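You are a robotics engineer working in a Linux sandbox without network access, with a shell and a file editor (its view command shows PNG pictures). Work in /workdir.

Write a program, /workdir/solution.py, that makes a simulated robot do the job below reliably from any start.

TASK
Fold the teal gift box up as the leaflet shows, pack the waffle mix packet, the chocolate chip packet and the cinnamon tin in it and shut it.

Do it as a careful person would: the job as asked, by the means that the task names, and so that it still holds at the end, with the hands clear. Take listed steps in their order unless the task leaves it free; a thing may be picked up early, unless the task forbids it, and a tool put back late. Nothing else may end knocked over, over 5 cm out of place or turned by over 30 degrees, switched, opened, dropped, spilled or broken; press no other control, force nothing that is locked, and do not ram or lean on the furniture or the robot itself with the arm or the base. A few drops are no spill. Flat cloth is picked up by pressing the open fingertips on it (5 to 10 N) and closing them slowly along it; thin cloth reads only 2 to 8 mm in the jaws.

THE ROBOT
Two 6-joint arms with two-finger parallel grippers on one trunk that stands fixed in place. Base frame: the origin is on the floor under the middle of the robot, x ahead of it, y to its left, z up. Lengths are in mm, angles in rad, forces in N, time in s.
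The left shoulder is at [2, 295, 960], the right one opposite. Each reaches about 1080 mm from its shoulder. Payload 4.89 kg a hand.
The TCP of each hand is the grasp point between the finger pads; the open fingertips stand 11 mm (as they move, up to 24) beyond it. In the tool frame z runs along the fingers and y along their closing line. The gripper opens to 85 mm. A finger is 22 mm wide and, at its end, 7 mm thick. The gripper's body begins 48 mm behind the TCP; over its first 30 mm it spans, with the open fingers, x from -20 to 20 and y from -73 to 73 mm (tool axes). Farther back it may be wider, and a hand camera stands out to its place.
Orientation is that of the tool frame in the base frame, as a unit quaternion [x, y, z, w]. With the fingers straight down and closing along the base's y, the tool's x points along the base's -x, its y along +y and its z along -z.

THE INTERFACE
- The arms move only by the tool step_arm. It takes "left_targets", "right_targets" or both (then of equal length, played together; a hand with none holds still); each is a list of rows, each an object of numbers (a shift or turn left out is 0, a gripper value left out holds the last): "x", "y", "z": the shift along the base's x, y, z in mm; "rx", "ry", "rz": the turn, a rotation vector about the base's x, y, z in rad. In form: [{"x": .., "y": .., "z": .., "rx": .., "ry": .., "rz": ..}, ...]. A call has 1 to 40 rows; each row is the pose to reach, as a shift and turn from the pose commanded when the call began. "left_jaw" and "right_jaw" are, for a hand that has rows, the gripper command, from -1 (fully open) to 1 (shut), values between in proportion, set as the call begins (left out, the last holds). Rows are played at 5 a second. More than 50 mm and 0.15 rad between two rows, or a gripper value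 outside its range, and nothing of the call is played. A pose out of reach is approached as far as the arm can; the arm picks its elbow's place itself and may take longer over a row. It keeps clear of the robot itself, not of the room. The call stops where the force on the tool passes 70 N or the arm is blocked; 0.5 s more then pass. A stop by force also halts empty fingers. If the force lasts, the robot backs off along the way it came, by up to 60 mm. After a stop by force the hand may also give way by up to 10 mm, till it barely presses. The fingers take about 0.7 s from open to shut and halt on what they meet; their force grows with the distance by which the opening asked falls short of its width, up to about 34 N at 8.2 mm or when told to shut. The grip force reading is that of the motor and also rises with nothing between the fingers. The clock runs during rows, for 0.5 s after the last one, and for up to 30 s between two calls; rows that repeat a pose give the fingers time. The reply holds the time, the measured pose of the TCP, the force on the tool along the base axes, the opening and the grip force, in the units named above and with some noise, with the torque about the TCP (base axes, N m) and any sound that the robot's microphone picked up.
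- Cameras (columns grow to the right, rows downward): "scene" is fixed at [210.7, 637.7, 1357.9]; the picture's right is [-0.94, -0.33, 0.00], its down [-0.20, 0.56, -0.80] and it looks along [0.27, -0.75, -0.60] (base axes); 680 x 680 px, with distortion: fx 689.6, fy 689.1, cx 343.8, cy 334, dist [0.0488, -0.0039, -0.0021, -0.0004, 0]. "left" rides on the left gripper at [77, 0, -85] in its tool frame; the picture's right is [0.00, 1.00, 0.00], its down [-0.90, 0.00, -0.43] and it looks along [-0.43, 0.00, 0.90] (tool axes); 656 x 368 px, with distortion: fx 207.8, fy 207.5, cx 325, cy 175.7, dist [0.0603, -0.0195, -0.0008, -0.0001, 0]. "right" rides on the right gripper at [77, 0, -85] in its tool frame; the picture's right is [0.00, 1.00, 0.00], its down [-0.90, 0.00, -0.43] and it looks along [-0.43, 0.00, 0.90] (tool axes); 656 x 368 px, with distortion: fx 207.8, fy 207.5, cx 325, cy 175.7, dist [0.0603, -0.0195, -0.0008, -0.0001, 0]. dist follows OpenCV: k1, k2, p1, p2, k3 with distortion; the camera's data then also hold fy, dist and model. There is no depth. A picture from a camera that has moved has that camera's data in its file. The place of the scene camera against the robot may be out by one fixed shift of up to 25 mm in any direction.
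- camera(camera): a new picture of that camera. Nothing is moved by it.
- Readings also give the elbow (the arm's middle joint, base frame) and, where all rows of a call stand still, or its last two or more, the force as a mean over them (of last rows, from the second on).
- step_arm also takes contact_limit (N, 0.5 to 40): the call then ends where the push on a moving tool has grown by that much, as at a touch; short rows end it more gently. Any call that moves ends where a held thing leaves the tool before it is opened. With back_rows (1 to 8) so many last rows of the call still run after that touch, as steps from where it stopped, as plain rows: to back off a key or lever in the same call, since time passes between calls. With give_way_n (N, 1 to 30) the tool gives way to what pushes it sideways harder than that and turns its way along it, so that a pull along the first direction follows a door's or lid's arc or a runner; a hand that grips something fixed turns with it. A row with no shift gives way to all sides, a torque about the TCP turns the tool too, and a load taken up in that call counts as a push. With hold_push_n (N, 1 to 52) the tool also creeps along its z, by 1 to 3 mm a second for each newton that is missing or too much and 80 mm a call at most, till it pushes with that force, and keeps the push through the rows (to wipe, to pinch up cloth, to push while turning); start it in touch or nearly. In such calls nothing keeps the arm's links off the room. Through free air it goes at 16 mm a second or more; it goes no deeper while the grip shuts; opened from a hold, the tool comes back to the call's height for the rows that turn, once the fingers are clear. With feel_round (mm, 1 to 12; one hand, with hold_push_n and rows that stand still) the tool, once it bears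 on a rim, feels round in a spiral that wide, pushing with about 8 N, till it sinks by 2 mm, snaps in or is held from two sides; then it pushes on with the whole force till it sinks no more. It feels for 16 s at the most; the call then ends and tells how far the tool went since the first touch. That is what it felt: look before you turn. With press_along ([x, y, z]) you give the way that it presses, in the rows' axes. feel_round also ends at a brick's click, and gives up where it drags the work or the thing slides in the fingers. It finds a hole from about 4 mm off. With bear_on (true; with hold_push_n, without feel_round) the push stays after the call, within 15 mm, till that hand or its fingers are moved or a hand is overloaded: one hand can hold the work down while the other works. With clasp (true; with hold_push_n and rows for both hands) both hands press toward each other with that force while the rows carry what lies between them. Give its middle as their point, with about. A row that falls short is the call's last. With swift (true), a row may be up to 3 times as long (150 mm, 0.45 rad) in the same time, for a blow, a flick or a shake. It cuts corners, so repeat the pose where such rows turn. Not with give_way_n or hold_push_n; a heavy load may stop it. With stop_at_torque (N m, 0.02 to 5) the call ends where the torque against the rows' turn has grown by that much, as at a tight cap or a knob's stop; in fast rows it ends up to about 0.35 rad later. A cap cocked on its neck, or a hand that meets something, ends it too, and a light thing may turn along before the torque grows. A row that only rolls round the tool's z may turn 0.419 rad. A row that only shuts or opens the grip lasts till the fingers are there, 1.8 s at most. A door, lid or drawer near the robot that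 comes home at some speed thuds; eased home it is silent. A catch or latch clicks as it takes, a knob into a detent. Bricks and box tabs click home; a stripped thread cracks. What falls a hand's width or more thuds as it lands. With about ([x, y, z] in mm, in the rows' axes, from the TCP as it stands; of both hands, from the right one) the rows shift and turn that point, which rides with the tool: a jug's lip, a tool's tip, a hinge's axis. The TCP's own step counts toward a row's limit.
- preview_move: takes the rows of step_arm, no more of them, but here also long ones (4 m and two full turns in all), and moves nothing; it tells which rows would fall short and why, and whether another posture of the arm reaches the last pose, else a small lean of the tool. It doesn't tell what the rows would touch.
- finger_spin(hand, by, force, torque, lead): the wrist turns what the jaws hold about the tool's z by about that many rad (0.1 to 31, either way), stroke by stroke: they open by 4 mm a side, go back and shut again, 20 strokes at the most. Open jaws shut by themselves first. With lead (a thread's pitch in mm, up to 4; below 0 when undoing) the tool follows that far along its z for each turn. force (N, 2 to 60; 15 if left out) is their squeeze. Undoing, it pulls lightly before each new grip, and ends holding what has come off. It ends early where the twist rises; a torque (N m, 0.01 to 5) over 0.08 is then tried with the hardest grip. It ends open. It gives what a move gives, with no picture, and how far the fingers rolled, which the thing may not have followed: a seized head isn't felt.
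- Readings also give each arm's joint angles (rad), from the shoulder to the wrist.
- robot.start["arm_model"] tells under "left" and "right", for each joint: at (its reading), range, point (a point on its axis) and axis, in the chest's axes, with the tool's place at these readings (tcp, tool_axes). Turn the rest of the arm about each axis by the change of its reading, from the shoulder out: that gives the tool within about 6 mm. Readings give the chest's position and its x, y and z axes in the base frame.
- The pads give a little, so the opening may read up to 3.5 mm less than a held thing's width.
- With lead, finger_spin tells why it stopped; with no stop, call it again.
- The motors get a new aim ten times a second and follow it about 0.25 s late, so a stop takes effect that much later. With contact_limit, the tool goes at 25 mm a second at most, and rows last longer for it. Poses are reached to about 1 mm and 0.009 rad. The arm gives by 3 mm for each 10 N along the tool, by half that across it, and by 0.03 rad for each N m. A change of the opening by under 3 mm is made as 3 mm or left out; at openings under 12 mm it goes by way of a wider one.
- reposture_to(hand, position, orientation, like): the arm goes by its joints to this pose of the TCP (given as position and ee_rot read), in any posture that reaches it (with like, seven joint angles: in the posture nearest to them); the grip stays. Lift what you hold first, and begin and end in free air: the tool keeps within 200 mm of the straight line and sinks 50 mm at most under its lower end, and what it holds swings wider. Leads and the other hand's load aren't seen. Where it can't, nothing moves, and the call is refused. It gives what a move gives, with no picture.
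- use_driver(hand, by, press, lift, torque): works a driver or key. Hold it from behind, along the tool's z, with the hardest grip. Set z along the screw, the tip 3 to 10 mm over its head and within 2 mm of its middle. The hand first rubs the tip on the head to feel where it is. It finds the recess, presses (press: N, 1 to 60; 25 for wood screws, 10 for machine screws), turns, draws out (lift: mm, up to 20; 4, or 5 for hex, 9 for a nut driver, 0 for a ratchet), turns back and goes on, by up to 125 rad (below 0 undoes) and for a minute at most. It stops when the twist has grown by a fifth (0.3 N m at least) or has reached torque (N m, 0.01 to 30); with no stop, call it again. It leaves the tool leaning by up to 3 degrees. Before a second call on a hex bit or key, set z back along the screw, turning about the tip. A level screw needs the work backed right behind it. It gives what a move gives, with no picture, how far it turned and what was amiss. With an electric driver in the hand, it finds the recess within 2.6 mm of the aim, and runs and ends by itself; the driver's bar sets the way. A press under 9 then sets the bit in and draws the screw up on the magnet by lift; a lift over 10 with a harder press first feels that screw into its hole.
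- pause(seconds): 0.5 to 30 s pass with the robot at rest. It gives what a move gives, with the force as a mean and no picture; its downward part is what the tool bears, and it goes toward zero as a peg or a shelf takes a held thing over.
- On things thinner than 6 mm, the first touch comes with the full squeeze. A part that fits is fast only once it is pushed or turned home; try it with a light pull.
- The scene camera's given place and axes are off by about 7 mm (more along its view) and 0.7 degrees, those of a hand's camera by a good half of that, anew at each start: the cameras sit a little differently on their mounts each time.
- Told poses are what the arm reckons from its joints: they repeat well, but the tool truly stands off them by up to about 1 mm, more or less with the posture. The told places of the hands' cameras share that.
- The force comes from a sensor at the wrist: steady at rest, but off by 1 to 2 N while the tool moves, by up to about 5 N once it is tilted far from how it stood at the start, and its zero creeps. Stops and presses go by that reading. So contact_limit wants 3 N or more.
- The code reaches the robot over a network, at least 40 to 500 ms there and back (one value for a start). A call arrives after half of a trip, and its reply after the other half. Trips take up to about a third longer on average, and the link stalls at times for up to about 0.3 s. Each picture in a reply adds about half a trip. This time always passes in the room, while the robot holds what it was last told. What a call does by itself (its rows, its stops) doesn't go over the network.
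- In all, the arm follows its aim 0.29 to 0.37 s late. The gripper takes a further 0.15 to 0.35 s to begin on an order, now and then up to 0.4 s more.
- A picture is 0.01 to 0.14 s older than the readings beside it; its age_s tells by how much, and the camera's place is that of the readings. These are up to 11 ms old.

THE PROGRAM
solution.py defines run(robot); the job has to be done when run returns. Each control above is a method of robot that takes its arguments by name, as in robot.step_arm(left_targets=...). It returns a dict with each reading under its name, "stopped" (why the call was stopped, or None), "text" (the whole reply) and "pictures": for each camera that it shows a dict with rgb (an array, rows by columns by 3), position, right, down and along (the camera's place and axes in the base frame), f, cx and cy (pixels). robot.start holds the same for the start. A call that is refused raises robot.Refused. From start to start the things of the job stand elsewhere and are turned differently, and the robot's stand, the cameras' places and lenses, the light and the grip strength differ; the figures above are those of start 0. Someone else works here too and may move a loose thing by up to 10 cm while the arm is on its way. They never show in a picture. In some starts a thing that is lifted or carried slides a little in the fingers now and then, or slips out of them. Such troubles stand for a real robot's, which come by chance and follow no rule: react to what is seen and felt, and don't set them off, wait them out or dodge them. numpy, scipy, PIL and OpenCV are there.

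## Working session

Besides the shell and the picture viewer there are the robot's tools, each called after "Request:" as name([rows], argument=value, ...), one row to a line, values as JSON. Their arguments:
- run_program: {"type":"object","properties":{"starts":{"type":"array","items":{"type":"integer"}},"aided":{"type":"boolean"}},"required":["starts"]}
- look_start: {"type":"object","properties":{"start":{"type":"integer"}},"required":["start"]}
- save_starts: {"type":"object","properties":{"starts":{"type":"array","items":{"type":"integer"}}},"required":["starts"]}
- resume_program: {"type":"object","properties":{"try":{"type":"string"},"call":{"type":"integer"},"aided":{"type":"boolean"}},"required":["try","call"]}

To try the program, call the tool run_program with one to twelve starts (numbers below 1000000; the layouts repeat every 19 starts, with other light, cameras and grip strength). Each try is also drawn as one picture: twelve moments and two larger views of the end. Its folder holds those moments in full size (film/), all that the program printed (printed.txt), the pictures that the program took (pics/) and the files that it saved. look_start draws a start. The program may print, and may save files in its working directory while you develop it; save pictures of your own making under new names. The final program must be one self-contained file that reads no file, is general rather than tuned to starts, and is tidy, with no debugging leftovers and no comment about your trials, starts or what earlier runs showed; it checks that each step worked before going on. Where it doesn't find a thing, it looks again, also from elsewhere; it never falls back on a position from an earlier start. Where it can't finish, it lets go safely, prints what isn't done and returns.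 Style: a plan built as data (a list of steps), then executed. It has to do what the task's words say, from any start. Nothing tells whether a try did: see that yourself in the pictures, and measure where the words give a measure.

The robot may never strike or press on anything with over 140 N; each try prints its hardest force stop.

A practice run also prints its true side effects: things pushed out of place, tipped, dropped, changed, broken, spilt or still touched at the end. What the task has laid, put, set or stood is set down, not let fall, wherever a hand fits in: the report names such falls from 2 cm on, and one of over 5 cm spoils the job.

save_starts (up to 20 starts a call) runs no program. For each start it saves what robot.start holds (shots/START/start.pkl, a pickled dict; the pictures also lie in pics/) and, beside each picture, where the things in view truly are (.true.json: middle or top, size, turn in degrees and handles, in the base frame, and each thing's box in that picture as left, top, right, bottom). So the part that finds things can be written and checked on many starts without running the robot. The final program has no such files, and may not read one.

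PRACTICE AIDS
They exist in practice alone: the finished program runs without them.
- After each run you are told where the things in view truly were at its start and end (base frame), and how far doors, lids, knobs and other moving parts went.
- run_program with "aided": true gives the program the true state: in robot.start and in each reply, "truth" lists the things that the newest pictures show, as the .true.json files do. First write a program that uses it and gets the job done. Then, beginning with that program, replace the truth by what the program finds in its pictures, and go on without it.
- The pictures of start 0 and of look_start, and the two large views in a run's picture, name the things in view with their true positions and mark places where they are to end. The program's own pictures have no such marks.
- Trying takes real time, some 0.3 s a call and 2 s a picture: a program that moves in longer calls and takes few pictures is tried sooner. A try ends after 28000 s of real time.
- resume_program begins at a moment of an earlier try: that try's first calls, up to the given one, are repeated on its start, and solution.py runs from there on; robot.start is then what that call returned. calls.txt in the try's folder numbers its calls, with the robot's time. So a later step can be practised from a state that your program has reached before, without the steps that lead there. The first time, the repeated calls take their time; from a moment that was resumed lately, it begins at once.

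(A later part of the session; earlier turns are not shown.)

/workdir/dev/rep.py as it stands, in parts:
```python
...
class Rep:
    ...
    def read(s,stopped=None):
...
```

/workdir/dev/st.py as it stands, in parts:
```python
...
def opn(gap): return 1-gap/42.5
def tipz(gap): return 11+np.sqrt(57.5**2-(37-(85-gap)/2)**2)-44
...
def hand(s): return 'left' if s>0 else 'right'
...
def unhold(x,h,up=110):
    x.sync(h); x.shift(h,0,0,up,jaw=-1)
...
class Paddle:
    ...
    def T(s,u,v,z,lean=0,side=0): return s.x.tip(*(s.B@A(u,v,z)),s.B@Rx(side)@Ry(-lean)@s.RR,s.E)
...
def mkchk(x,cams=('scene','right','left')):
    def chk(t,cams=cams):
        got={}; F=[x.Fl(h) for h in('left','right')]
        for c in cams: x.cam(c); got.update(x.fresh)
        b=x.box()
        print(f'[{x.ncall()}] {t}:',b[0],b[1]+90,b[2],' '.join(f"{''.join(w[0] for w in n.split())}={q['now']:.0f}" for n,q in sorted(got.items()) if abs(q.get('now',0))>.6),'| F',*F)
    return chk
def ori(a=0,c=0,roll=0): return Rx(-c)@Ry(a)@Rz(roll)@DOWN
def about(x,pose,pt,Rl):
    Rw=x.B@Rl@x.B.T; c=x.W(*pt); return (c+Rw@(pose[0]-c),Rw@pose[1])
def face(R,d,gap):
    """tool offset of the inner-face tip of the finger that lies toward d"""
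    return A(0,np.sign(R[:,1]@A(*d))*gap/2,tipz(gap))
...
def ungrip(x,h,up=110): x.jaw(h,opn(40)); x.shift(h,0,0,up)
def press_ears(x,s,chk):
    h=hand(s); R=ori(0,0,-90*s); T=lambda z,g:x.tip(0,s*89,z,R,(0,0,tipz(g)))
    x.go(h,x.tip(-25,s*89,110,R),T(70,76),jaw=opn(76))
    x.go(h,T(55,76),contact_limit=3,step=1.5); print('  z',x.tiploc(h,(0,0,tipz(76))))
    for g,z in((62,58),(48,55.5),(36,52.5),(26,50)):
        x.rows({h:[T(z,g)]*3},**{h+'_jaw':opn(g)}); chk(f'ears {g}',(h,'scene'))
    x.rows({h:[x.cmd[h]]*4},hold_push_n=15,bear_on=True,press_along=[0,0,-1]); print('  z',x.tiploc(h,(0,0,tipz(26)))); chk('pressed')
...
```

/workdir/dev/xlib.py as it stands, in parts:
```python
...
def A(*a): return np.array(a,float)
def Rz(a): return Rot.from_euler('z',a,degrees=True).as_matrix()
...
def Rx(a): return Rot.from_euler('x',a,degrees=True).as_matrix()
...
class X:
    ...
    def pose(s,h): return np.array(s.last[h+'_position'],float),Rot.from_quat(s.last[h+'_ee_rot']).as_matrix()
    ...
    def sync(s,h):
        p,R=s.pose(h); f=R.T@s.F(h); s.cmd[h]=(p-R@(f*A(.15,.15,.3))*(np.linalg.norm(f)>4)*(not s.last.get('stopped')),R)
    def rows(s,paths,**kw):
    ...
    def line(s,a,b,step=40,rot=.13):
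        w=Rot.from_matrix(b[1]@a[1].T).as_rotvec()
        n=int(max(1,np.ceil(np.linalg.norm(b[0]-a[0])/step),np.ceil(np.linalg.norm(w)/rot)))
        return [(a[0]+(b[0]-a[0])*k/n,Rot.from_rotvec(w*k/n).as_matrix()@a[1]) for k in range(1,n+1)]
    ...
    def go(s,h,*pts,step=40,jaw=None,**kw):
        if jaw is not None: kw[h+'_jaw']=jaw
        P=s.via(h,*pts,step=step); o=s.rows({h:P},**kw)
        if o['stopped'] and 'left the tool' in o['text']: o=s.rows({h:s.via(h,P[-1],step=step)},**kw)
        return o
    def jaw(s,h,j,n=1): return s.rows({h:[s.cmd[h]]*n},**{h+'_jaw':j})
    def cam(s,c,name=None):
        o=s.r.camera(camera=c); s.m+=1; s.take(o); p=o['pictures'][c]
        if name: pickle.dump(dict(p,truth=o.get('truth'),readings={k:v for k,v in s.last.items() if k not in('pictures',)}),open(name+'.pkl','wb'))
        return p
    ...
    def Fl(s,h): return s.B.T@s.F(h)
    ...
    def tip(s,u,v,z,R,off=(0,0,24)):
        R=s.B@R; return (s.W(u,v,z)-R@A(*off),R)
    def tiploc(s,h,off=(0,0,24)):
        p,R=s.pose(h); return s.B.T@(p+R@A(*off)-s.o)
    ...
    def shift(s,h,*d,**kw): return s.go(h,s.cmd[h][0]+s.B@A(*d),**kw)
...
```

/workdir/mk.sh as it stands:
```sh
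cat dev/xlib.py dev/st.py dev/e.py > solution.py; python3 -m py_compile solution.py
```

Request:
resume_program(try="027_start8", call=176, aided=true)

```text
start 8: the program ran to its end; ended at 307 s after 66 calls; force stops 0; side effects: gift right front ear is still touched; gift left side is still touched; gift left inner is still touched; picture: runs/033_start8/film.png
truly, at the start (base frame, mm): teal gift box middle [405.0, 39.0, 741.0], turned -86.0 degrees; waffle mix packet middle [589.0, 263.0, 749.0], turned -18.0 degrees; teal gift box inside top [409.0, 39.0, 742.0], turned -86.0 degrees; chocolate chip packet middle [505.0, -200.0, 748.0], turned -164.0 degrees; cinnamon tin middle [644.0, -166.0, 748.0], turned -155.0 degrees; teal gift box right inner wall middle [419.0, -143.0, 741.0], turned to 0.0 degrees (shut 90.0, open 0.0); tomato slice middle [580.0, 390.0, 752.0], turned -87.0 degrees; teal gift box left lid wing middle [567.0, 156.0, 741.0], turned to 0.0 degrees (shut 90.0, open 0.0); teal gift box right wall top middle [417.0, -112.0, 741.0], turned to 0.0 degrees (shut 90.0, open 0.0); teal gift box right back ear middle [497.0, -67.0, 741.0], turned to 0.0 degrees (shut 90.0, open 0.0); gift box leaflet middle [827.0, 50.0, 873.0], turned -91.0 degrees; teal gift box right outer wall middle [414.0, -81.0, 741.0], turned to -0.0 degrees (shut 90.0, open 0.0); teal gift box right lid wing middle [583.0, -52.0, 741.0], turned to 0.0 degrees (shut 90.0, open 0.0); sausage patty middle [498.0, 391.0, 753.0], turned -87.0 degrees; teal gift box tuck flap middle [654.0, 58.0, 741.0], turned to -0.0 degrees (shut 90.0, open 0.0); teal gift box left back ear middle [479.0, 158.0, 741.0], turned to 0.0 degrees (shut 90.0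, open 0.0)
truly, at the end (base frame, mm): teal gift box middle [407.0, 55.0, 777.0], turned -85.0 degrees; waffle mix packet middle [589.0, 263.0, 749.0], turned -18.0 degrees; teal gift box inside top [411.0, 55.0, 778.0], turned -85.0 degrees; chocolate chip packet middle [505.0, -200.0, 748.0], turned -164.0 degrees; cinnamon tin middle [644.0, -166.0, 748.0], turned -155.0 degrees; teal gift box left inner wall middle [402.0, 118.0, 832.0], turned to 99.6 degrees (shut 90.0, open 0.0); teal gift box left outer wall middle [401.0, 135.0, 830.0], turned to 88.7 degrees (shut 90.0, open 0.0); teal gift box left wall top middle [402.0, 125.0, 859.0], turned to 55.7 degrees (shut 90.0, open 0.0); teal gift box left front ear middle [366.0, 129.0, 831.0], turned to 89.3 degrees (shut 90.0, open 0.0); teal gift box right front ear middle [380.0, -45.0, 782.0], turned to 81.5 degrees (shut 90.0, open 0.0); teal gift box right back ear middle [451.0, -39.0, 782.0], turned to 81.1 degrees (shut 90.0, open 0.0); teal gift box right outer wall middle [417.0, -61.0, 748.0], turned to 6.8 degrees (shut 90.0, open 0.0); teal gift box right lid wing middle [492.0, -70.0, 858.0], turned to -0.4 degrees (shut 90.0, open 0.0); teal gift box right wall top middle [420.0, -92.0, 744.0], turned to 3.5 degrees (shut 90.0, open 0.0); teal gift box front wall middle [349.0, 42.0, 805.0], turned to 82.5 degrees (shut 90.0, open 0.0); teal gift box back wall middle [468.0, 52.0, 805.0], turned to 82.5 degrees (shut 90.0, open 0.0)
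truly, parts that move: teal gift box right inner wall turns from 90 (shut) to 0 (open) degrees: 0 at the start, 0 to 0 on the way, 0 at the end; teal gift box left lid wing turns from 90 (shut) to 0 (open) degrees: 0 at the start, 0 to 0.4 on the way, 0.4 at the end; teal gift box right wall top turns from 90 (shut) to 0 (open) degrees: 0 at the start, 0 to 3.5 on the way, 3.5 at the end; teal gift box right back ear turns from 90 (shut) to 0 (open) degrees: 0 at the start, 0 to 84.9 on the way, 81.1 at the end; teal gift box right outer wall turns from 90 (shut) to 0 (open) degrees: -0 at the start, -0 to 6.9 on the way, 6.8 at the end; teal gift box right lid wing turns from 90 (shut) to 0 (open) degrees: 0 at the start, -0.4 to 0 on the way, -0.4 at the end; teal gift box tuck flap turns from 90 (shut) to 0 (open) degrees: -0 at the start, -0 to -0 on the way, -0 at the end; teal gift box left back ear turns from 90 (shut) to 0 (open) degrees: 0 at the start, 0 to 0 on the way, 0 at the end
3 -0.6] [-0.1 89.2 45.3] 9.3 22.6
   down [82.8, None, 89.9, 65.5, 114.5] [-1.4 -0.1  0.3] [-0.2 89.4 34.9] 7.2 18.6
   down [82.8, None, 89.9, 66.0, 114.0] [-0.2 -0.1  0.4] [ 0.3 88.7 23.1] 6.4 16.8
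   down [82.8, None, 89.9, 66.1, 113.9] [-2.9 -1.1 10.6] [ 0.7 88.5 16.6] 6.4 16.9
   down [82.9, 82.9, 90.0, 68.2, 111.9] [-1.4  0.  20.3] [ 1.4 88.6  9. ] 6.4 17.1
  resync left 22 [ 1.4 -0.3  6.7]
open [82.7, 82.8, 89.5, 62.6, 109.3] [-0.3  0.3  1.1] [ 1.4 88.6  8.7] 12.5 0.9
  resync left 25 [-1.2  0.4 -7.5]
shut [82.9, 82.7, 90.0, 64.1, 115.9] [-0.2  0.  -3.3] [-1.5 90.5 37.7] 9.3 22.4
   down [83.0, 82.7, 89.9, 65.3, 114.8] [-0.7  0.1 -2.5] [-1.6 89.5 27.2] 6.7 17.1
   down [83.0, 82.8, 89.9, 66.0, 114.1] [-0.7 -0.2 -0.4] [-1.3 89.7 17.2] 6.4 16.2
   down [83.0, 82.8, 90.0, 66.3, 113.8] [-3.   2.3 10.2] [-0.6 89.4  9.4] 6.4 16.1
   down [83.0, 82.9, 90.0, 68.3, 111.9] [-1.6  4.2 19.8] [ 0.  89.5  2.1] 6.4 16.5
  resync left 41 [ 1.3 -0.1  7.6]
open [82.8, 82.8, 89.5, 62.9, 108.4] [-0.7  0.1  1.1] [ 0.  89.4  2.1] 14.8 0.5
  resync left 44 [-2.   0.1 -7.2]
shut [83.1, 82.8, 89.9, 64.1, 115.9] [-0.6  1.1 -1. ] [-1.7 90.  38.4] 9.9 19.7
   down [83.3, 82.8, 89.9, 65.5, 114.5] [-1.7  0.1  0.3] [-1.3 89.5 28.3] 8.7 16.2
   down [83.3, 82.8, 89.9, 66.5, 113.5] [-1.7 -0.1  0.5] [-1.1 89.4 16.9] 6.4 24.9
   down [83.3, 82.9, 90.0, 67.0, 113.1] [-0.8  0.7  2.9] [-0.4 89.3  7.8] 6.4 25.1
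   down [83.3, 82.9, 90.0, 67.9, 112.2] [-5.   3.3 22.6] [-0.6 88.8  3.6] 6.4 25.2
  resync left 60 [ 1.5 -0.5  8.8]
open [82.8, 82.8, 89.6, 62.7, 110.7] [-0.4 -0.1  0.6] [-0.6 88.7  3.6] 12.8 0.5
  resync left 64 [-0.9  0.4 -8.2]
free [82.5, 82.5, 88.7, 55.7, 99.6] [-0.1  0.  -0.9] [-1.4 89.2 75.4] 24.9 0.4
clock: 300.0
left_position: [400.7, 126.4, 767.6]
left_ee_rot: [-0.046, 0.999, 0.001, 0.0]
left_ft_force: [-5.3, 2.8, 22.6]
left_ft_torque: [0.09, -0.07, 0.04]
left_finger_gap: 6.4
left_gripper_force: 25.2
left_joint angles: [0.41, 0.36, 0.0, 2.306, 2.665, 1.573, 0.501]
left_elbow: [195.0, 354.1, 1357.9]
right_position: [416.1, -49.8, 824.4]
right_ee_rot: [0.737, -0.676, -0.001, 0.002]
right_ft_force: [-0.5, -0.1, -0.2]
right_ft_torque: [0.07, -0.08, -0.03]
right_finger_gap: 25.5
right_gripper_force: 0.2
right_joint angles: [0.541, 0.333, 0.0, 2.089, 2.417, 1.569, -1.119]
right_elbow: [175.8, -342.0, 1361.9]
left joints allow a turn about the tool's z of: [3.491, -2.443]
chest position: [-0.4, -0.0, 960.3]
chest axes: [[1.0, 0.0, 0.0004], [0.0, 1.0, 0.0], [-0.0004, 0.0, 1.0]]
```

```bash
cd /workdir; cat > dev/e.py <<'E'
def run(robot):
    x=X(robot); x.o=A(409,38,740); x.B=Rz(5); chk=mkchk(x); h='left'
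    x.cmd['right']=x.pose('right')
    def a(t):
        got={}
        for c in ('left','right'): x.cam(c); got.update(x.fresh)
        print(t,[got.get(n,{}).get('now') for n in('front wall','back wall','left outer wall','left wall top','left inner wall')],x.Fl('left'),x.tiploc('left'),x.last['left_finger_gap'],x.last['left_gripper_force'])
    x.jaw(h,opn(13))
    R=ori(-35,0)
    x.go(h,x.tip(8,89,22,ori(-12)),x.tip(18,89,24,R)); a('lean')
    x.jaw(h,opn(5)); a('light')
    x.shift('right',0,0,12); x.shift('right',-15,0,15); a('ease')
    for k in range(9):
        o=x.shift(h,0,0,-3,step=1.5); a('   down')
        if x.Fl(h)[2]>42 or o['stopped'] or x.tiploc(h)[2]<10: break
    x.jaw(h,opn(25)); a('open'); x.sync(h); x.shift(h,-30,0,80); a('free')
E
sh mk.sh
```

```text
(no output)
```

Request:
resume_program(try="027_start8", call=176, aided=true)

```text
start 8: the program ran to its end; ended at 268 s after 35 calls; force stops 0; side effects: gift right front ear is still touched; gift left side is still touched; gift left inner is still touched; picture: runs/034_start8/film.png
truly, at the start (base frame, mm): teal gift box middle [405.0, 39.0, 741.0], turned -86.0 degrees; waffle mix packet middle [589.0, 263.0, 749.0], turned -18.0 degrees; teal gift box inside top [409.0, 39.0, 742.0], turned -86.0 degrees; chocolate chip packet middle [505.0, -200.0, 748.0], turned -164.0 degrees; cinnamon tin middle [644.0, -166.0, 748.0], turned -155.0 degrees; teal gift box right inner wall middle [419.0, -143.0, 741.0], turned to 0.0 degrees (shut 90.0, open 0.0); tomato slice middle [580.0, 390.0, 752.0], turned -87.0 degrees; teal gift box left lid wing middle [567.0, 156.0, 741.0], turned to 0.0 degrees (shut 90.0, open 0.0); teal gift box right wall top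 middle [417.0, -112.0, 741.0], turned to 0.0 degrees (shut 90.0, open 0.0); teal gift box right back ear middle [497.0, -67.0, 741.0], turned to 0.0 degrees (shut 90.0, open 0.0); gift box leaflet middle [827.0, 50.0, 873.0], turned -91.0 degrees; teal gift box right outer wall middle [414.0, -81.0, 741.0], turned to -0.0 degrees (shut 90.0, open 0.0); teal gift box right lid wing middle [583.0, -52.0, 741.0], turned to 0.0 degrees (shut 90.0, open 0.0); sausage patty middle [498.0, 391.0, 753.0], turned -87.0 degrees; teal gift box tuck flap middle [654.0, 58.0, 741.0], turned to -0.0 degrees (shut 90.0, open 0.0); teal gift box left back ear middle [479.0, 158.0, 741.0], turned to 0.0 degrees (shut 90.0, open 0.0)
truly, at the end (base frame, mm): teal gift box middle [384.0, 53.0, 781.0], turned -80.0 degrees; waffle mix packet middle [589.0, 263.0, 749.0], turned -18.0 degrees; teal gift box inside top [388.0, 54.0, 782.0], turned -80.0 degrees; chocolate chip packet middle [505.0, -200.0, 748.0], turned -164.0 degrees; cinnamon tin middle [644.0, -166.0, 748.0], turned -155.0 degrees; teal gift box left outer wall middle [370.0, 131.0, 835.0], turned to 88.8 degrees (shut 90.0, open 0.0); teal gift box left inner wall middle [373.0, 115.0, 836.0], turned to 98.6 degrees (shut 90.0, open 0.0); teal gift box left wall top middle [372.0, 121.0, 864.0], turned to 56.8 degrees (shut 90.0, open 0.0); teal gift box left back ear middle [406.0, 135.0, 836.0], turned to 89.3 degrees (shut 90.0, open 0.0); teal gift box left front ear middle [336.0, 122.0, 836.0], turned to 89.3 degrees (shut 90.0, open 0.0); teal gift box right front ear middle [367.0, -48.0, 784.0], turned to 83.1 degrees (shut 90.0, open 0.0); teal gift box right back ear middle [436.0, -35.0, 784.0], turned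 to 84.3 degrees (shut 90.0, open 0.0); teal gift box right outer wall middle [405.0, -61.0, 750.0], turned to 6.8 degrees (shut 90.0, open 0.0); teal gift box right lid wing middle [482.0, -64.0, 859.0], turned to -0.4 degrees (shut 90.0, open 0.0); teal gift box right wall top middle [410.0, -91.0, 745.0], turned to 3.5 degrees (shut 90.0, open 0.0); teal gift box left lid wing middle [446.0, 133.0, 919.0], turned to 0.4 degrees (shut 90.0, open 0.0)
truly, parts that move: teal gift box right inner wall turns from 90 (shut) to 0 (open) degrees: 0 at the start, 0 to 0 on the way, 0 at the end; teal gift box left lid wing turns from 90 (shut) to 0 (open) degrees: 0 at the start, 0 to 0.4 on the way, 0.4 at the end; teal gift box right wall top turns from 90 (shut) to 0 (open) degrees: 0 at the start, 0 to 3.5 on the way, 3.5 at the end; teal gift box right back ear turns from 90 (shut) to 0 (open) degrees: 0 at the start, 0 to 84.9 on the way, 84.3 at the end; teal gift box right outer wall turns from 90 (shut) to 0 (open) degrees: -0 at the start, -0 to 6.9 on the way, 6.8 at the end; teal gift box right lid wing turns from 90 (shut) to 0 (open) degrees: 0 at the start, -0.4 to 0 on the way, -0.4 at the end; teal gift box tuck flap turns from 90 (shut) to 0 (open) degrees: -0 at the start, -0 to -0 on the way, -0 at the end; teal gift box left back ear turns from 90 (shut) to 0 (open) degrees: 0 at the start, 0 to 89.3 on the way, 89.3 at the end
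lean [None, 91.4, 89.7, 66.4, 108.0] [ 0.1 -0.3  2.9] [17.8 88.8 23.8] 13.3 0.3
light [None, 91.4, 90.0, 66.7, 113.3] [0.9 1.6 2.4] [17.9 89.  23.7] 6.4 3.1
  resync right 8 [-1.1 -0.6 -5.5]
ease [None, 86.6, 89.9, 66.6, 113.5] [ 0.5 -0.2  2.6] [18.  88.8 23.6] 6.4 2.8
   down [None, 86.6, 89.9, 66.6, 113.5] [-0.1  0.4  5.9] [18.3 88.5 22.1] 6.4 3.0
   down [None, 86.5, 89.9, 66.7, 113.4] [0.2 0.1 6.2] [18.5 88.5 19.1] 6.4 3.2
   down [None, 86.4, 89.9, 67.0, 113.0] [0.1 0.4 6.3] [18.6 88.6 15.9] 6.4 3.6
   down [None, 86.4, 89.9, 67.0, 113.1] [0.5 0.3 6.2] [18.7 88.5 13.3] 6.4 2.4
   down [None, 86.3, 89.9, 67.0, 113.1] [ 0.7 -2.   6.1] [18.6 88.7 10.1] 6.4 3.3
   down [None, 86.3, 89.9, 68.4, 111.7] [ 0.2  0.7 11.6] [18.6 88.6  8.3] 6.4 2.8
open [82.8, 82.8, 89.9, 65.4, 104.9] [ 0.4 -0.3  3.8] [18.5 88.6  8.6] 25.2 0.5
  resync left 33 [-0.7  0.6 -3.2]
free [None, 82.2, 88.8, 56.8, 98.7] [ 0.5 -0.   1.7] [-12.1  89.3  85.4] 25.2 0.6
```

```bash
cd /workdir; python3 - <<'E'
s=open('dev/e.py').read()
s=s.replace("R=ori(-35,0)","R=ori(-43,0)").replace("x.tip(8,89,22,ori(-12)),x.tip(18,89,24,R)","x.tip(10,89,22,ori(-15)),x.tip(28,89,26,R)").replace("x.tiploc(h)[2]<10","x.tiploc(h)[2]<10.5").replace("range(9)","range(11)").replace("x.jaw(h,opn(25)); a('open')","x.jaw(h,opn(45)); a('open')")
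open('dev/e.py','w').write(s)
E
sh mk.sh
```

```text
(no output)
```

Request:
resume_program(try="027_start8", call=176, aided=true)

```text
start 8: the program ran to its end; ended at 274 s after 44 calls; force stops 0; side effects: none; picture: runs/035_start8/film.png
truly, at the start (base frame, mm): teal gift box middle [405.0, 39.0, 741.0], turned -86.0 degrees; waffle mix packet middle [589.0, 263.0, 749.0], turned -18.0 degrees; teal gift box inside top [409.0, 39.0, 742.0], turned -86.0 degrees; chocolate chip packet middle [505.0, -200.0, 748.0], turned -164.0 degrees; cinnamon tin middle [644.0, -166.0, 748.0], turned -155.0 degrees; teal gift box right inner wall middle [419.0, -143.0, 741.0], turned to 0.0 degrees (shut 90.0, open 0.0); tomato slice middle [580.0, 390.0, 752.0], turned -87.0 degrees; teal gift box left lid wing middle [567.0, 156.0, 741.0], turned to 0.0 degrees (shut 90.0, open 0.0); teal gift box right wall top middle [417.0, -112.0, 741.0], turned to 0.0 degrees (shut 90.0, open 0.0); teal gift box right back ear middle [497.0, -67.0, 741.0], turned to 0.0 degrees (shut 90.0, open 0.0); gift box leaflet middle [827.0, 50.0, 873.0], turned -91.0 degrees; teal gift box right outer wall middle [414.0, -81.0, 741.0], turned to -0.0 degrees (shut 90.0, open 0.0); teal gift box right lid wing middle [583.0, -52.0, 741.0], turned to 0.0 degrees (shut 90.0, open 0.0); sausage patty middle [498.0, 391.0, 753.0], turned -87.0 degrees; teal gift box tuck flap middle [654.0, 58.0, 741.0], turned to -0.0 degrees (shut 90.0, open 0.0); teal gift box left back ear middle [479.0, 158.0, 741.0], turned to 0.0 degrees (shut 90.0, open 0.0)
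truly, at the end (base frame, mm): teal gift box middle [409.0, 38.0, 741.0], turned -86.0 degrees; waffle mix packet middle [589.0, 263.0, 749.0], turned -18.0 degrees; teal gift box inside top [413.0, 39.0, 742.0], turned -86.0 degrees; chocolate chip packet middle [505.0, -200.0, 748.0], turned -164.0 degrees; cinnamon tin middle [644.0, -166.0, 748.0], turned -155.0 degrees; teal gift box left wall top middle [402.0, 127.0, 799.0], turned to 94.4 degrees (shut 90.0, open 0.0); teal gift box right front ear middle [383.0, -54.0, 770.0], turned to 86.4 degrees (shut 90.0, open 0.0); teal gift box left front ear middle [369.0, 124.0, 770.0], turned to 89.5 degrees (shut 90.0, open 0.0); teal gift box left outer wall middle [402.0, 129.0, 770.0], turned to 89.5 degrees (shut 90.0, open 0.0); teal gift box left inner wall middle [402.0, 124.0, 770.0], turned to 84.9 degrees (shut 90.0, open 0.0); teal gift box right back ear middle [449.0, -50.0, 770.0], turned to 84.2 degrees (shut 90.0, open 0.0); teal gift box right lid wing middle [483.0, -60.0, 855.0], turned to -0.4 degrees (shut 90.0, open 0.0); teal gift box left lid wing middle [466.0, 147.0, 855.0], turned to 0.4 degrees (shut 90.0, open 0.0); teal gift box right outer wall middle [418.0, -81.0, 741.0], turned to 0.6 degrees (shut 90.0, open 0.0); teal gift box right wall top middle [421.0, -112.0, 742.0], turned to 0.5 degrees (shut 90.0, open 0.0); teal gift box front wall middle [352.0, 34.0, 770.0], turned to 86.9 degrees (shut 90.0, open 0.0)
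truly, parts that move: teal gift box right inner wall turns from 90 (shut) to 0 (open) degrees: 0 at the start, 0 to 0 on the way, 0 at the end; teal gift box left lid wing turns from 90 (shut) to 0 (open) degrees: 0 at the start, 0 to 0.4 on the way, 0.4 at the end; teal gift box right wall top turns from 90 (shut) to 0 (open) degrees: 0 at the start, 0 to 0.5 on the way, 0.5 at the end; teal gift box right back ear turns from 90 (shut) to 0 (open) degrees: 0 at the start, 0 to 84.9 on the way, 84.2 at the end; teal gift box right outer wall turns from 90 (shut) to 0 (open) degrees: -0 at the start, -0 to 0.7 on the way, 0.6 at the end; teal gift box right lid wing turns from 90 (shut) to 0 (open) degrees: 0 at the start, -0.4 to 0 on the way, -0.4 at the end; teal gift box tuck flap turns from 90 (shut) to 0 (open) degrees: -0 at the start, -0 to -0 on the way, -0 at the end; teal gift box left back ear turns from 90 (shut) to 0 (open) degrees: 0 at the start, 0 to 0 on the way, 0 at the end
lean [91.4, 91.4, 89.7, 66.1, 108.8] [ 0.5 -1.1  3.5] [27.5 89.1 25.3] 13.6 0.5
light [91.4, 91.4, 90.0, 66.5, 113.5] [ 1.3 -0.1  3.1] [27.7 89.2 25. ] 6.4 3.0
  resync right 8 [-1.  -0.5 -5.5]
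ease [82.8, 87.0, 90.0, 66.4, 113.6] [ 0.9 -0.3  3.3] [27.8 89.1 25. ] 6.4 2.8
   down [None, 87.0, 90.0, 66.4, 113.6] [ 1.1 -0.1  6.4] [28.1 89.1 24. ] 6.4 2.9
   down [None, 86.8, 89.9, 66.7, 113.4] [ 0.6 -0.3  6.7] [28.3 89.  21.6] 6.4 3.0
   down [None, 86.7, 89.9, 66.7, 113.3] [ 0.7 -0.4  7. ] [28.2 88.6 18.1] 6.4 2.7
   down [None, 86.0, 89.9, 67.7, 112.4] [ 0.3  0.8 11. ] [28.4 88.7 16.5] 6.4 2.6
   down [None, 83.3, 90.0, 74.0, 106.3] [ 1.   0.5 17.5] [28.1 88.4 15.7] 6.4 2.9
   down [None, 83.7, 89.9, 85.4, 95.1] [ 1.1  0.2 22.5] [28.1 88.6 14.3] 6.4 2.8
  # 30 heard: click, click
   down [None, 86.5, 89.7, 89.6, 90.9] [ 2.   0.4 29.6] [27.7 88.5 13.4] 6.4 3.0
   down [None, 86.8, 89.6, 95.2, 85.3] [ 0.1 -0.  38.3] [27.4 88.5 12.7] 6.4 2.9
   down [None, 86.8, 89.6, 95.5, 84.9] [ 1.5 -0.1 45.4] [27.1 88.5 12.1] 6.4 2.9
open [None, 86.8, 89.5, 94.4, 84.9] [ 1.  -0.7  3.4] [27.  88.8 12.3] 45.2 0.0
  resync left 42 [ -0.1   0.2 -14.8]
free [86.9, None, 89.5, 94.4, 84.9] [ 0.4 -0.5  2.8] [-2.3 89.1 78.2] 45.2 0.1
```

```bash
cd /workdir
cat >> dev/st.py <<'E'
def press_home(x,s,chk,release=None):
    h=hand(s); x.go(h,x.tip(10,s*89,22,ori(-15)),x.tip(28,s*89,26,ori(-43))); x.jaw(h,opn(5))
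    if release: release()
    o=x.go(h,x.tip(28,s*89,11,ori(-43)),step=1.5,contact_limit=9); n=o['text'].count('click'); print(x.tiploc(h),x.Fl(h))
    for k in range(14):
        if n>=2 or x.Fl(h)[2]>55: break
        o=x.shift(h,0,0,-1.6); n+=o['text'].count('click')
    print('clicks',n,k,x.tiploc(h),x.Fl(h)); chk('home')
    x.shift(h,0,0,6); x.jaw(h,opn(40)); x.go(h,x.tip(10,s*89,30,ori(-15)),x.tip(-10,s*89,25,ori(0)))
def side(x,s,chk,tilt=11,first=True):
    h,o=hand(s),hand(-s); p0=x.cmd[o]; T=lambda t:about(x,p0,(0,-s*90.8,0),Rx(s*t))
    def P(t,z,c,gap=0,f=0):
        R=ori(0,s*c); return x.tip(0,s*(90.8-t),z,R,face(R,(0,-s*f,0),gap) if f else (0,0,24))
    x.go(h,P(-140,110,45),P(-135,12,45),jaw=1)
    x.rows({o:[T(t) for t in np.linspace(0,tilt,4)]})
    x.go(h,P(-104,9,45),P(-102,24,45),step=12)
    x.rows({o:[T(t) for t in np.linspace(tilt,0,4)]})
    arc=lambda a:P(*np.interp(a,[13,25,45,65,85],[104,98,87,79,77])*A(-np.cos(np.radians(a)),np.sin(np.radians(a))),45)
    x.rows({h:[arc(a) for a in np.linspace(13,83,14)]})
    if first:
        x.rows({h:[arc(a) for a in np.linspace(83,25,7)]+[P(-100,25,45)]}); chk('creased',(h,'scene'))
        ungrip(x,o,70); press_ears(x,-s,chk)
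        x.rows({h:[arc(a) for a in np.linspace(20,83,12)]})
    chk('up',(h,'scene'))
    for t,z,c,g in((-5,64,45,22),(-3,48,45,48),(-2,36,32,50),(-2,25,18,42),(-2,17,8,26),(-3,15,0,13)):
        q=P(t,z,c,g,-1); x.rows({h:x.line(x.cmd[h],q,step=8)+[q]},**{h+'_jaw':opn(g)}); chk(f'gap {g}',(h,'scene'))
    press_home(x,s,chk,(lambda:unhold(x,o,30)) if first else None)
def carry(x,h,o,yaw):
    p,R=x.cmd[h]; loc=x.B.T@(p-x.o); Rl=x.B.T@R; x.o=A(*o,740); x.B=Rz(yaw); q=x.o+x.B@loc
    x.go(h,p+A(0,0,3),(q+A(0,0,3),x.B@Rl),(q,x.B@Rl),step=15)
E
cat > dev/e.py <<'E'
def run(robot):
    x=X(robot); x.o=A(409,38,740); x.B=Rz(4.5); chk=mkchk(x)
    x.go('right',x.tip(-40,-100,150,ori(0,0,90)),x.tip(-20,-220,170,ori(0,-20,0)))
    x.go('left',x.tip(0,89,60,ori(-20)),x.tip(-10,88.6,20,ori(0))); x.jaw('left',1); chk('held')
    carry(x,'left',(490,0),0); chk('moved')
    side(x,-1,chk,first=False); chk('done')
E
sh mk.sh; tail -4 runs/035_start8/calls.txt
```

```text
217 271.7 s camera
218 273.3 s step_arm
219 273.5 s camera
220 273.9 s camera
```

Request:
resume_program(try="035_start8", call=218, aided=true)

```text
start 8: the program ran to its end; ended at 326 s after 50 calls; force stops 0; side effects: gift left side is still touched; gift left inner is still touched; picture: runs/036_start8/film.png
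truly, at the start (base frame, mm): teal gift box middle [405.0, 39.0, 741.0], turned -86.0 degrees; waffle mix packet middle [589.0, 263.0, 749.0], turned -18.0 degrees; teal gift box inside top [409.0, 39.0, 742.0], turned -86.0 degrees; chocolate chip packet middle [505.0, -200.0, 748.0], turned -164.0 degrees; cinnamon tin middle [644.0, -166.0, 748.0], turned -155.0 degrees; teal gift box right inner wall middle [419.0, -143.0, 741.0], turned to 0.0 degrees (shut 90.0, open 0.0); tomato slice middle [580.0, 390.0, 752.0], turned -87.0 degrees; teal gift box left lid wing middle [567.0, 156.0, 741.0], turned to 0.0 degrees (shut 90.0, open 0.0); teal gift box right wall top middle [417.0, -112.0, 741.0], turned to 0.0 degrees (shut 90.0, open 0.0); teal gift box right back ear middle [497.0, -67.0, 741.0], turned to 0.0 degrees (shut 90.0, open 0.0); gift box leaflet middle [827.0, 50.0, 873.0], turned -91.0 degrees; teal gift box right outer wall middle [414.0, -81.0, 741.0], turned to -0.0 degrees (shut 90.0, open 0.0); teal gift box right lid wing middle [583.0, -52.0, 741.0], turned to 0.0 degrees (shut 90.0, open 0.0); sausage patty middle [498.0, 391.0, 753.0], turned -87.0 degrees; teal gift box tuck flap middle [654.0, 58.0, 741.0], turned to -0.0 degrees (shut 90.0, open 0.0); teal gift box left back ear middle [479.0, 158.0, 741.0], turned to 0.0 degrees (shut 90.0, open 0.0)
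truly, at the end (base frame, mm): teal gift box middle [495.0, -1.0, 741.0], turned -89.0 degrees; waffle mix packet middle [589.0, 263.0, 749.0], turned -18.0 degrees; teal gift box inside top [499.0, -1.0, 742.0], turned -89.0 degrees; chocolate chip packet middle [521.0, -199.0, 748.0], turned 180.0 degrees; teal gift box left outer wall middle [493.0, 89.0, 770.0], turned to 89.6 degrees (shut 90.0, open 0.0); teal gift box left inner wall middle [493.0, 85.0, 770.0], turned to 86.2 degrees (shut 90.0, open 0.0); teal gift box left wall top middle [493.0, 87.0, 799.0], turned to 94.3 degrees (shut 90.0, open 0.0); teal gift box right wall top middle [497.0, -90.0, 799.0], turned to 88.1 degrees (shut 90.0, open 0.0); teal gift box right inner wall middle [497.0, -88.0, 771.0], turned to 92.4 degrees (shut 90.0, open 0.0); teal gift box right outer wall middle [497.0, -92.0, 770.0], turned to 89.6 degrees (shut 90.0, open 0.0); teal gift box right front ear middle [465.0, -91.0, 769.0], turned to 89.5 degrees (shut 90.0, open 0.0); teal gift box left front ear middle [461.0, 86.0, 769.0], turned to 89.5 degrees (shut 90.0, open 0.0); teal gift box left back ear middle [525.0, 88.0, 769.0], turned to 89.5 degrees (shut 90.0, open 0.0); teal gift box right back ear middle [529.0, -89.0, 769.0], turned to 89.5 degrees (shut 90.0, open 0.0); teal gift box front wall middle [438.0, -3.0, 770.0], turned to 88.7 degrees (shut 90.0, open 0.0); teal gift box left lid wing middle [554.0, 104.0, 855.0], turned to 0.4 degrees (shut 90.0, open 0.0)
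truly, parts that move: teal gift box right inner wall turns from 90 (shut) to 0 (open) degrees: 0 at the start, 0 to 106.1 on the way, 92.4 at the end; teal gift box left lid wing turns from 90 (shut) to 0 (open) degrees: 0 at the start, 0 to 0.4 on the way, 0.4 at the end; teal gift box right wall top turns from 90 (shut) to 0 (open) degrees: 0 at the start, 0 to 101.6 on the way, 88.1 at the end; teal gift box right back ear turns from 90 (shut) to 0 (open) degrees: 0 at the start, 0 to 90.3 on the way, 89.5 at the end; teal gift box right outer wall turns from 90 (shut) to 0 (open) degrees: -0 at the start, -0 to 90.5 on the way, 89.6 at the end; teal gift box right lid wing turns from 90 (shut) to 0 (open) degrees: 0 at the start, -0.4 to 0 on the way, -0.4 at the end; teal gift box tuck flap turns from 90 (shut) to 0 (open) degrees: -0 at the start, -0 to 0.1 on the way, 0.1 at the end; teal gift box left back ear turns from 90 (shut) to 0 (open) degrees: 0 at the start, 0 to 89.8 on the way, 89.5 at the end
[6] held: [-0.1 -1.   1. ] 4.0 0 bw=87 fw=87 lbe=90 lfe=90 liw=86 low=90 lwt=94 l=-4 rbe=84 rfe=86 | F [-0.2  0.2  0. ] [0.2 0.5 0.6]
[10] moved: [1. 0. 1.] 0.0 0 bw=87 fw=87 lbe=90 lfe=90 liw=86 low=90 lwt=94 l=-4 rbe=84 rfe=86 | F [-0.8  0.3 -0.1] [-0.1  0.1  0.6]
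[17] up: [0. 0. 1.] 0.0 0 fw=87 lfe=90 liw=86 low=90 lwt=94 rbe=89 rfe=89 riw=4 row=84 rwt=5 | F [ 0.   0.7 -0.1] [ 1.  -0.2  1.5]
[20] gap 22: [0. 0. 2.] 0.0 1 fw=87 lfe=90 liw=86 low=90 lwt=94 rbe=90 rfe=90 riw=12 row=90 rwt=18 | F [ 0.   2.8 -0.3] [ 1.3 -2.1  2.3]
[23] gap 48: [0. 0. 1.] 0.0 0 fw=87 lfe=90 liw=86 low=90 lwt=94 rbe=90 rfe=90 riw=13 row=90 rwt=42 | F [-0.2  1.5 -0.5] [ 0.9 -0.5  2.8]
[26] gap 50: [1. 0. 1.] 0.0 0 lbe=90 lfe=90 liw=86 low=90 lwt=94 rbe=90 rfe=90 riw=12 row=90 rwt=73 | F [ 0.1  0.6 -0.1] [1.  0.  2.3]
[29] gap 42: [ 1. -1.  1.] 0.0 0 lbe=90 lfe=90 liw=86 low=90 lwt=94 rbe=90 rfe=90 riw=19 row=90 rwt=101 | F [ 0.4 -0.5 -0.8] [0.5 0.9 1.8]
[32] gap 26: [ 1. -1.  1.] 0.0 0 lbe=90 lfe=90 liw=86 low=90 lwt=94 rbe=90 rfe=90 riw=51 row=90 rwt=102 | F [ 0.4 -0.8 -0.8] [-0.6  1.2  1.2]
[35] gap 13: [ 0. -2.  1.] 0.0 0 lbe=90 lfe=90 liw=86 low=90 lwt=94 rbe=89 rfe=89 riw=67 row=89 rwt=98 | F [ 0.3 -6.4 -1.4] [1.4 5.7 5.6]
  # 36 stopped in row 4 (right hand): the held thing left the tool; the commanded pose is now the measured one
[ 26.8 -88.6  26.9] [-2.6 -1.2  0.3]
  # 41 heard: click, click
clicks 2 2 [ 27.4 -88.8  25.7] [-1.6  0.2  5. ]
[44] home: [ 6. -1.  1.] 2.0 0 fw=88 lbe=90 lfe=90 liw=86 low=90 lwt=94 rbe=90 rfe=90 riw=92 row=90 rwt=88 | F [ 2.4  0.7 -0.9] [-1.6  0.2  5. ]
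[50] done: [ 5. -2.  1.] 1.0 0 fw=89 lbe=90 lfe=90 liw=86 low=90 lwt=94 rbe=90 rfe=90 riw=92 row=90 rwt=88 | F [ 0.3  0.4 -0.1] [0.6 0.  0. ]
```

```bash
cd /workdir
cat >> dev/st.py <<'E'
BW=88.7
def dirv(a): a=np.radians(a); return A(np.cos(a),0,np.sin(a))
HINGE=A(55.7,0,.9)+58.2*dirv(BW)
def top_grip(x,s,chk,V=45,l0=-4):
    h=hand(s); R=ori(0,0,-90*s); u0=(HINGE+130*dirv(BW+l0))[0]; u=HINGE[0]
    x.go(h,x.tip(u0,s*V,250,R),x.tip(u0,s*V,160,R),jaw=-1)
    x.jaw(h,opn(13)); x.go(h,x.tip(u,s*V,156,R))
    x.go(h,x.tip(u,s*V,140,R),contact_limit=3,step=1.5); d=x.tiploc(h)[2]-HINGE[2]
    x.jaw(h,1); x.rows({h:[x.cmd[h]]*4},hold_push_n=15,bear_on=True); print('d',d,x.tiploc(h),x.Fl(h)); chk('top',(h,'scene'))
    return d
def wing(x,s,chk,over=178,r=33):
    h=hand(s)
    def P(w,back=0):
        t=np.radians(w); d=A(-np.sin(t),s*np.cos(t),0); o=A(np.cos(t),s*np.sin(t),0)
        R=Rz(-s*np.interp(w,[0,170],[25,-35]))@ori(0,s*50)
        reach=11*abs(o@R[:,0])+7*abs(o@R[:,1])+.9
        return x.tip(*(HINGE+A(0,s*82.4,70)+r*d+(reach+back)*o),R)
    p,R=P(-5,12); x.go(h,(p+x.B@A(0,s*60,60),R),(p+x.B@A(0,s*45,0),R),(p,R),jaw=1)
    x.rows({h:[P(w) for w in np.linspace(-5,90,9)]}); chk('w 90',(h,'scene'))
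    x.rows({h:[P(w) for w in np.linspace(90,165,8)]}); chk('w 165',(h,'scene'))
    for k in (172,178,183,188):
        x.rows({h:[P(k)]*2}); chk(f'w {k}',(h,'scene'))
        if abs(x.Fl(h)[0])>6: break
    p,R=P(80,6); x.rows({h:[P(w) for w in np.linspace(170,80,9)]+[(p+x.B@A(0,s*35,0),R),(p+x.B@A(0,s*70,20),R)]}); chk('w free',(h,'scene'))
def hold_top(x,s,n=15):
    h=hand(s); R=ori(0,s*20,-90*s)
    x.go(h,x.tip(-15,s*125,110,R),x.tip(-15,s*96,72,R),jaw=1)
    x.go(h,x.tip(-15,s*96,50,R),contact_limit=3,step=1.5)
    x.rows({h:[x.cmd[h]]*4},hold_push_n=n,bear_on=True,press_along=[0,0,-1]); print('top',x.tiploc(h))
def tuck(x,s,chk,d,V=45,over=112,lb=-28):
    h=hand(s); x.sync(h); x.jaw(h,opn(13))
    def P(l,t,r=8,dz=0): return x.tip(*(HINGE+109.7*dirv(BW+l)+r*dirv(BW+l+t)+A(0,s*V,dz)),ori(90-BW-l-t,0,-90*s))
    x.go(h,P(1.3,0)); x.jaw(h,1)
    for a,b in((0,.5),(.5,1)):
        x.rows({h:[P(1.3+(lb-1.3)*f,over*f) for f in np.linspace(a,b,8)]}); chk('twist')
    x.rows({h:[P(lb+(-12-lb)*f,over+(58-over)*f) for f in np.linspace(0,1,8)]})
    x.jaw(h,opn(35)); x.go(h,P(-12,58,75)); chk('tuck free')
def shut(x,s,chk,V=30,gap=60):
    h=hand(s); ty=A(0,s*V,0)
    def one(l,d,lean,f,g=gap,back=0):
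        R=ori(lean,0,-90*s); n=dirv(BW+l-90); Y=R[:,1]*np.sign(R[0,1])*f
        out=max(0,-7*(Y@n))
        return x.tip(*(HINGE+d*dirv(BW+l)+(1+back+out)*n+ty),R,face(R,(f,0,0),g))
    def vee(l,t,b,g=gap):
        c=np.cos(np.radians(t)); a=-b*c+np.sqrt(g*g-b*b*(1-c*c)); C=HINGE+109.7*dirv(BW+l)
        pa=C-a*dirv(BW+l)+dirv(BW+l-90); pb=C+b*dirv(BW+l+t)+dirv(BW+l+t-90)
        lean=np.degrees(np.arctan2(pb[2]-pa[2],pa[0]-pb[0])); R=ori(lean,0,-90*s)
        return x.tip(*((pa+pb)/2+ty),R,(0,0,tipz(g)))
    p,R=one(-25,88,35,-1); x.go(h,x.tip(20,s*V,270,ori(0,0,-90*s)),(p+A(0,0,110),R),(p,R),jaw=opn(gap)); chk('behind',(h,'scene'))
    x.rows({h:[one(l,88,35,-1) for l in np.linspace(-25,25,7)]}); chk('l 25',(h,'scene'))
    x.rows({h:[one(l,88,35,-1) for l in np.linspace(25,54,7)]}); chk('l 54')
    x.go(h,one(54,88,37,1),step=15); chk('slid',(h,'scene'))
    x.go(h,vee(54,50,45)); 
    for t0,t1 in((50,80),(80,109)):
        x.rows({h:[vee(54,t,np.interp(t,[50,109],[45,32])) for t in np.linspace(t0,t1,6)]}); chk(f'tau {t1}')
    x.rows({h:[vee(l,109,32) for l in np.linspace(54,69,5)]}); chk('in')
    x.rows({h:[one(69,75,0,1,85)]*3},**{h+'_jaw':-1}); chk('opened',(h,'scene'))
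    x.rows({h:[one(l,np.interp(l,[69,80],[75,95]),0,1,85) for l in np.linspace(69,87,7)]}); chk('down',(h,'scene'))
    x.go(h,one(98,95,0,1,85),contact_limit=8,step=1.5); chk('pressed')
    x.shift(h,0,0,90); chk('free')
E
cat > dev/e.py <<'E'
def run(robot):
    x=X(robot); x.o=A(495,-1,740); x.B=Rz(1); chk=mkchk(x)
    x.jaw('left',opn(40)); x.shift('left',0,0,70); x.shift('left',-20,130,40)
    x.shift('right',0,0,70); x.shift('right',-30,0,150)
    top_grip(x,-1,chk); wing(x,1,chk)
    x.sync('right'); x.jaw('right',opn(50)); x.shift('right',0,0,100); x.shift('right',0,-170,0)
    x.shift('left',0,0,110)
    d=top_grip(x,1,chk,l0=-2); wing(x,-1,chk)
    hold_top(x,-1); tuck(x,1,chk,d); shut(x,1,chk)
    unhold(x,'right',60); chk('end')
E
sh mk.sh; tail -1 runs/036_start8/calls.txt
```

```text
268 326.1 s camera
```

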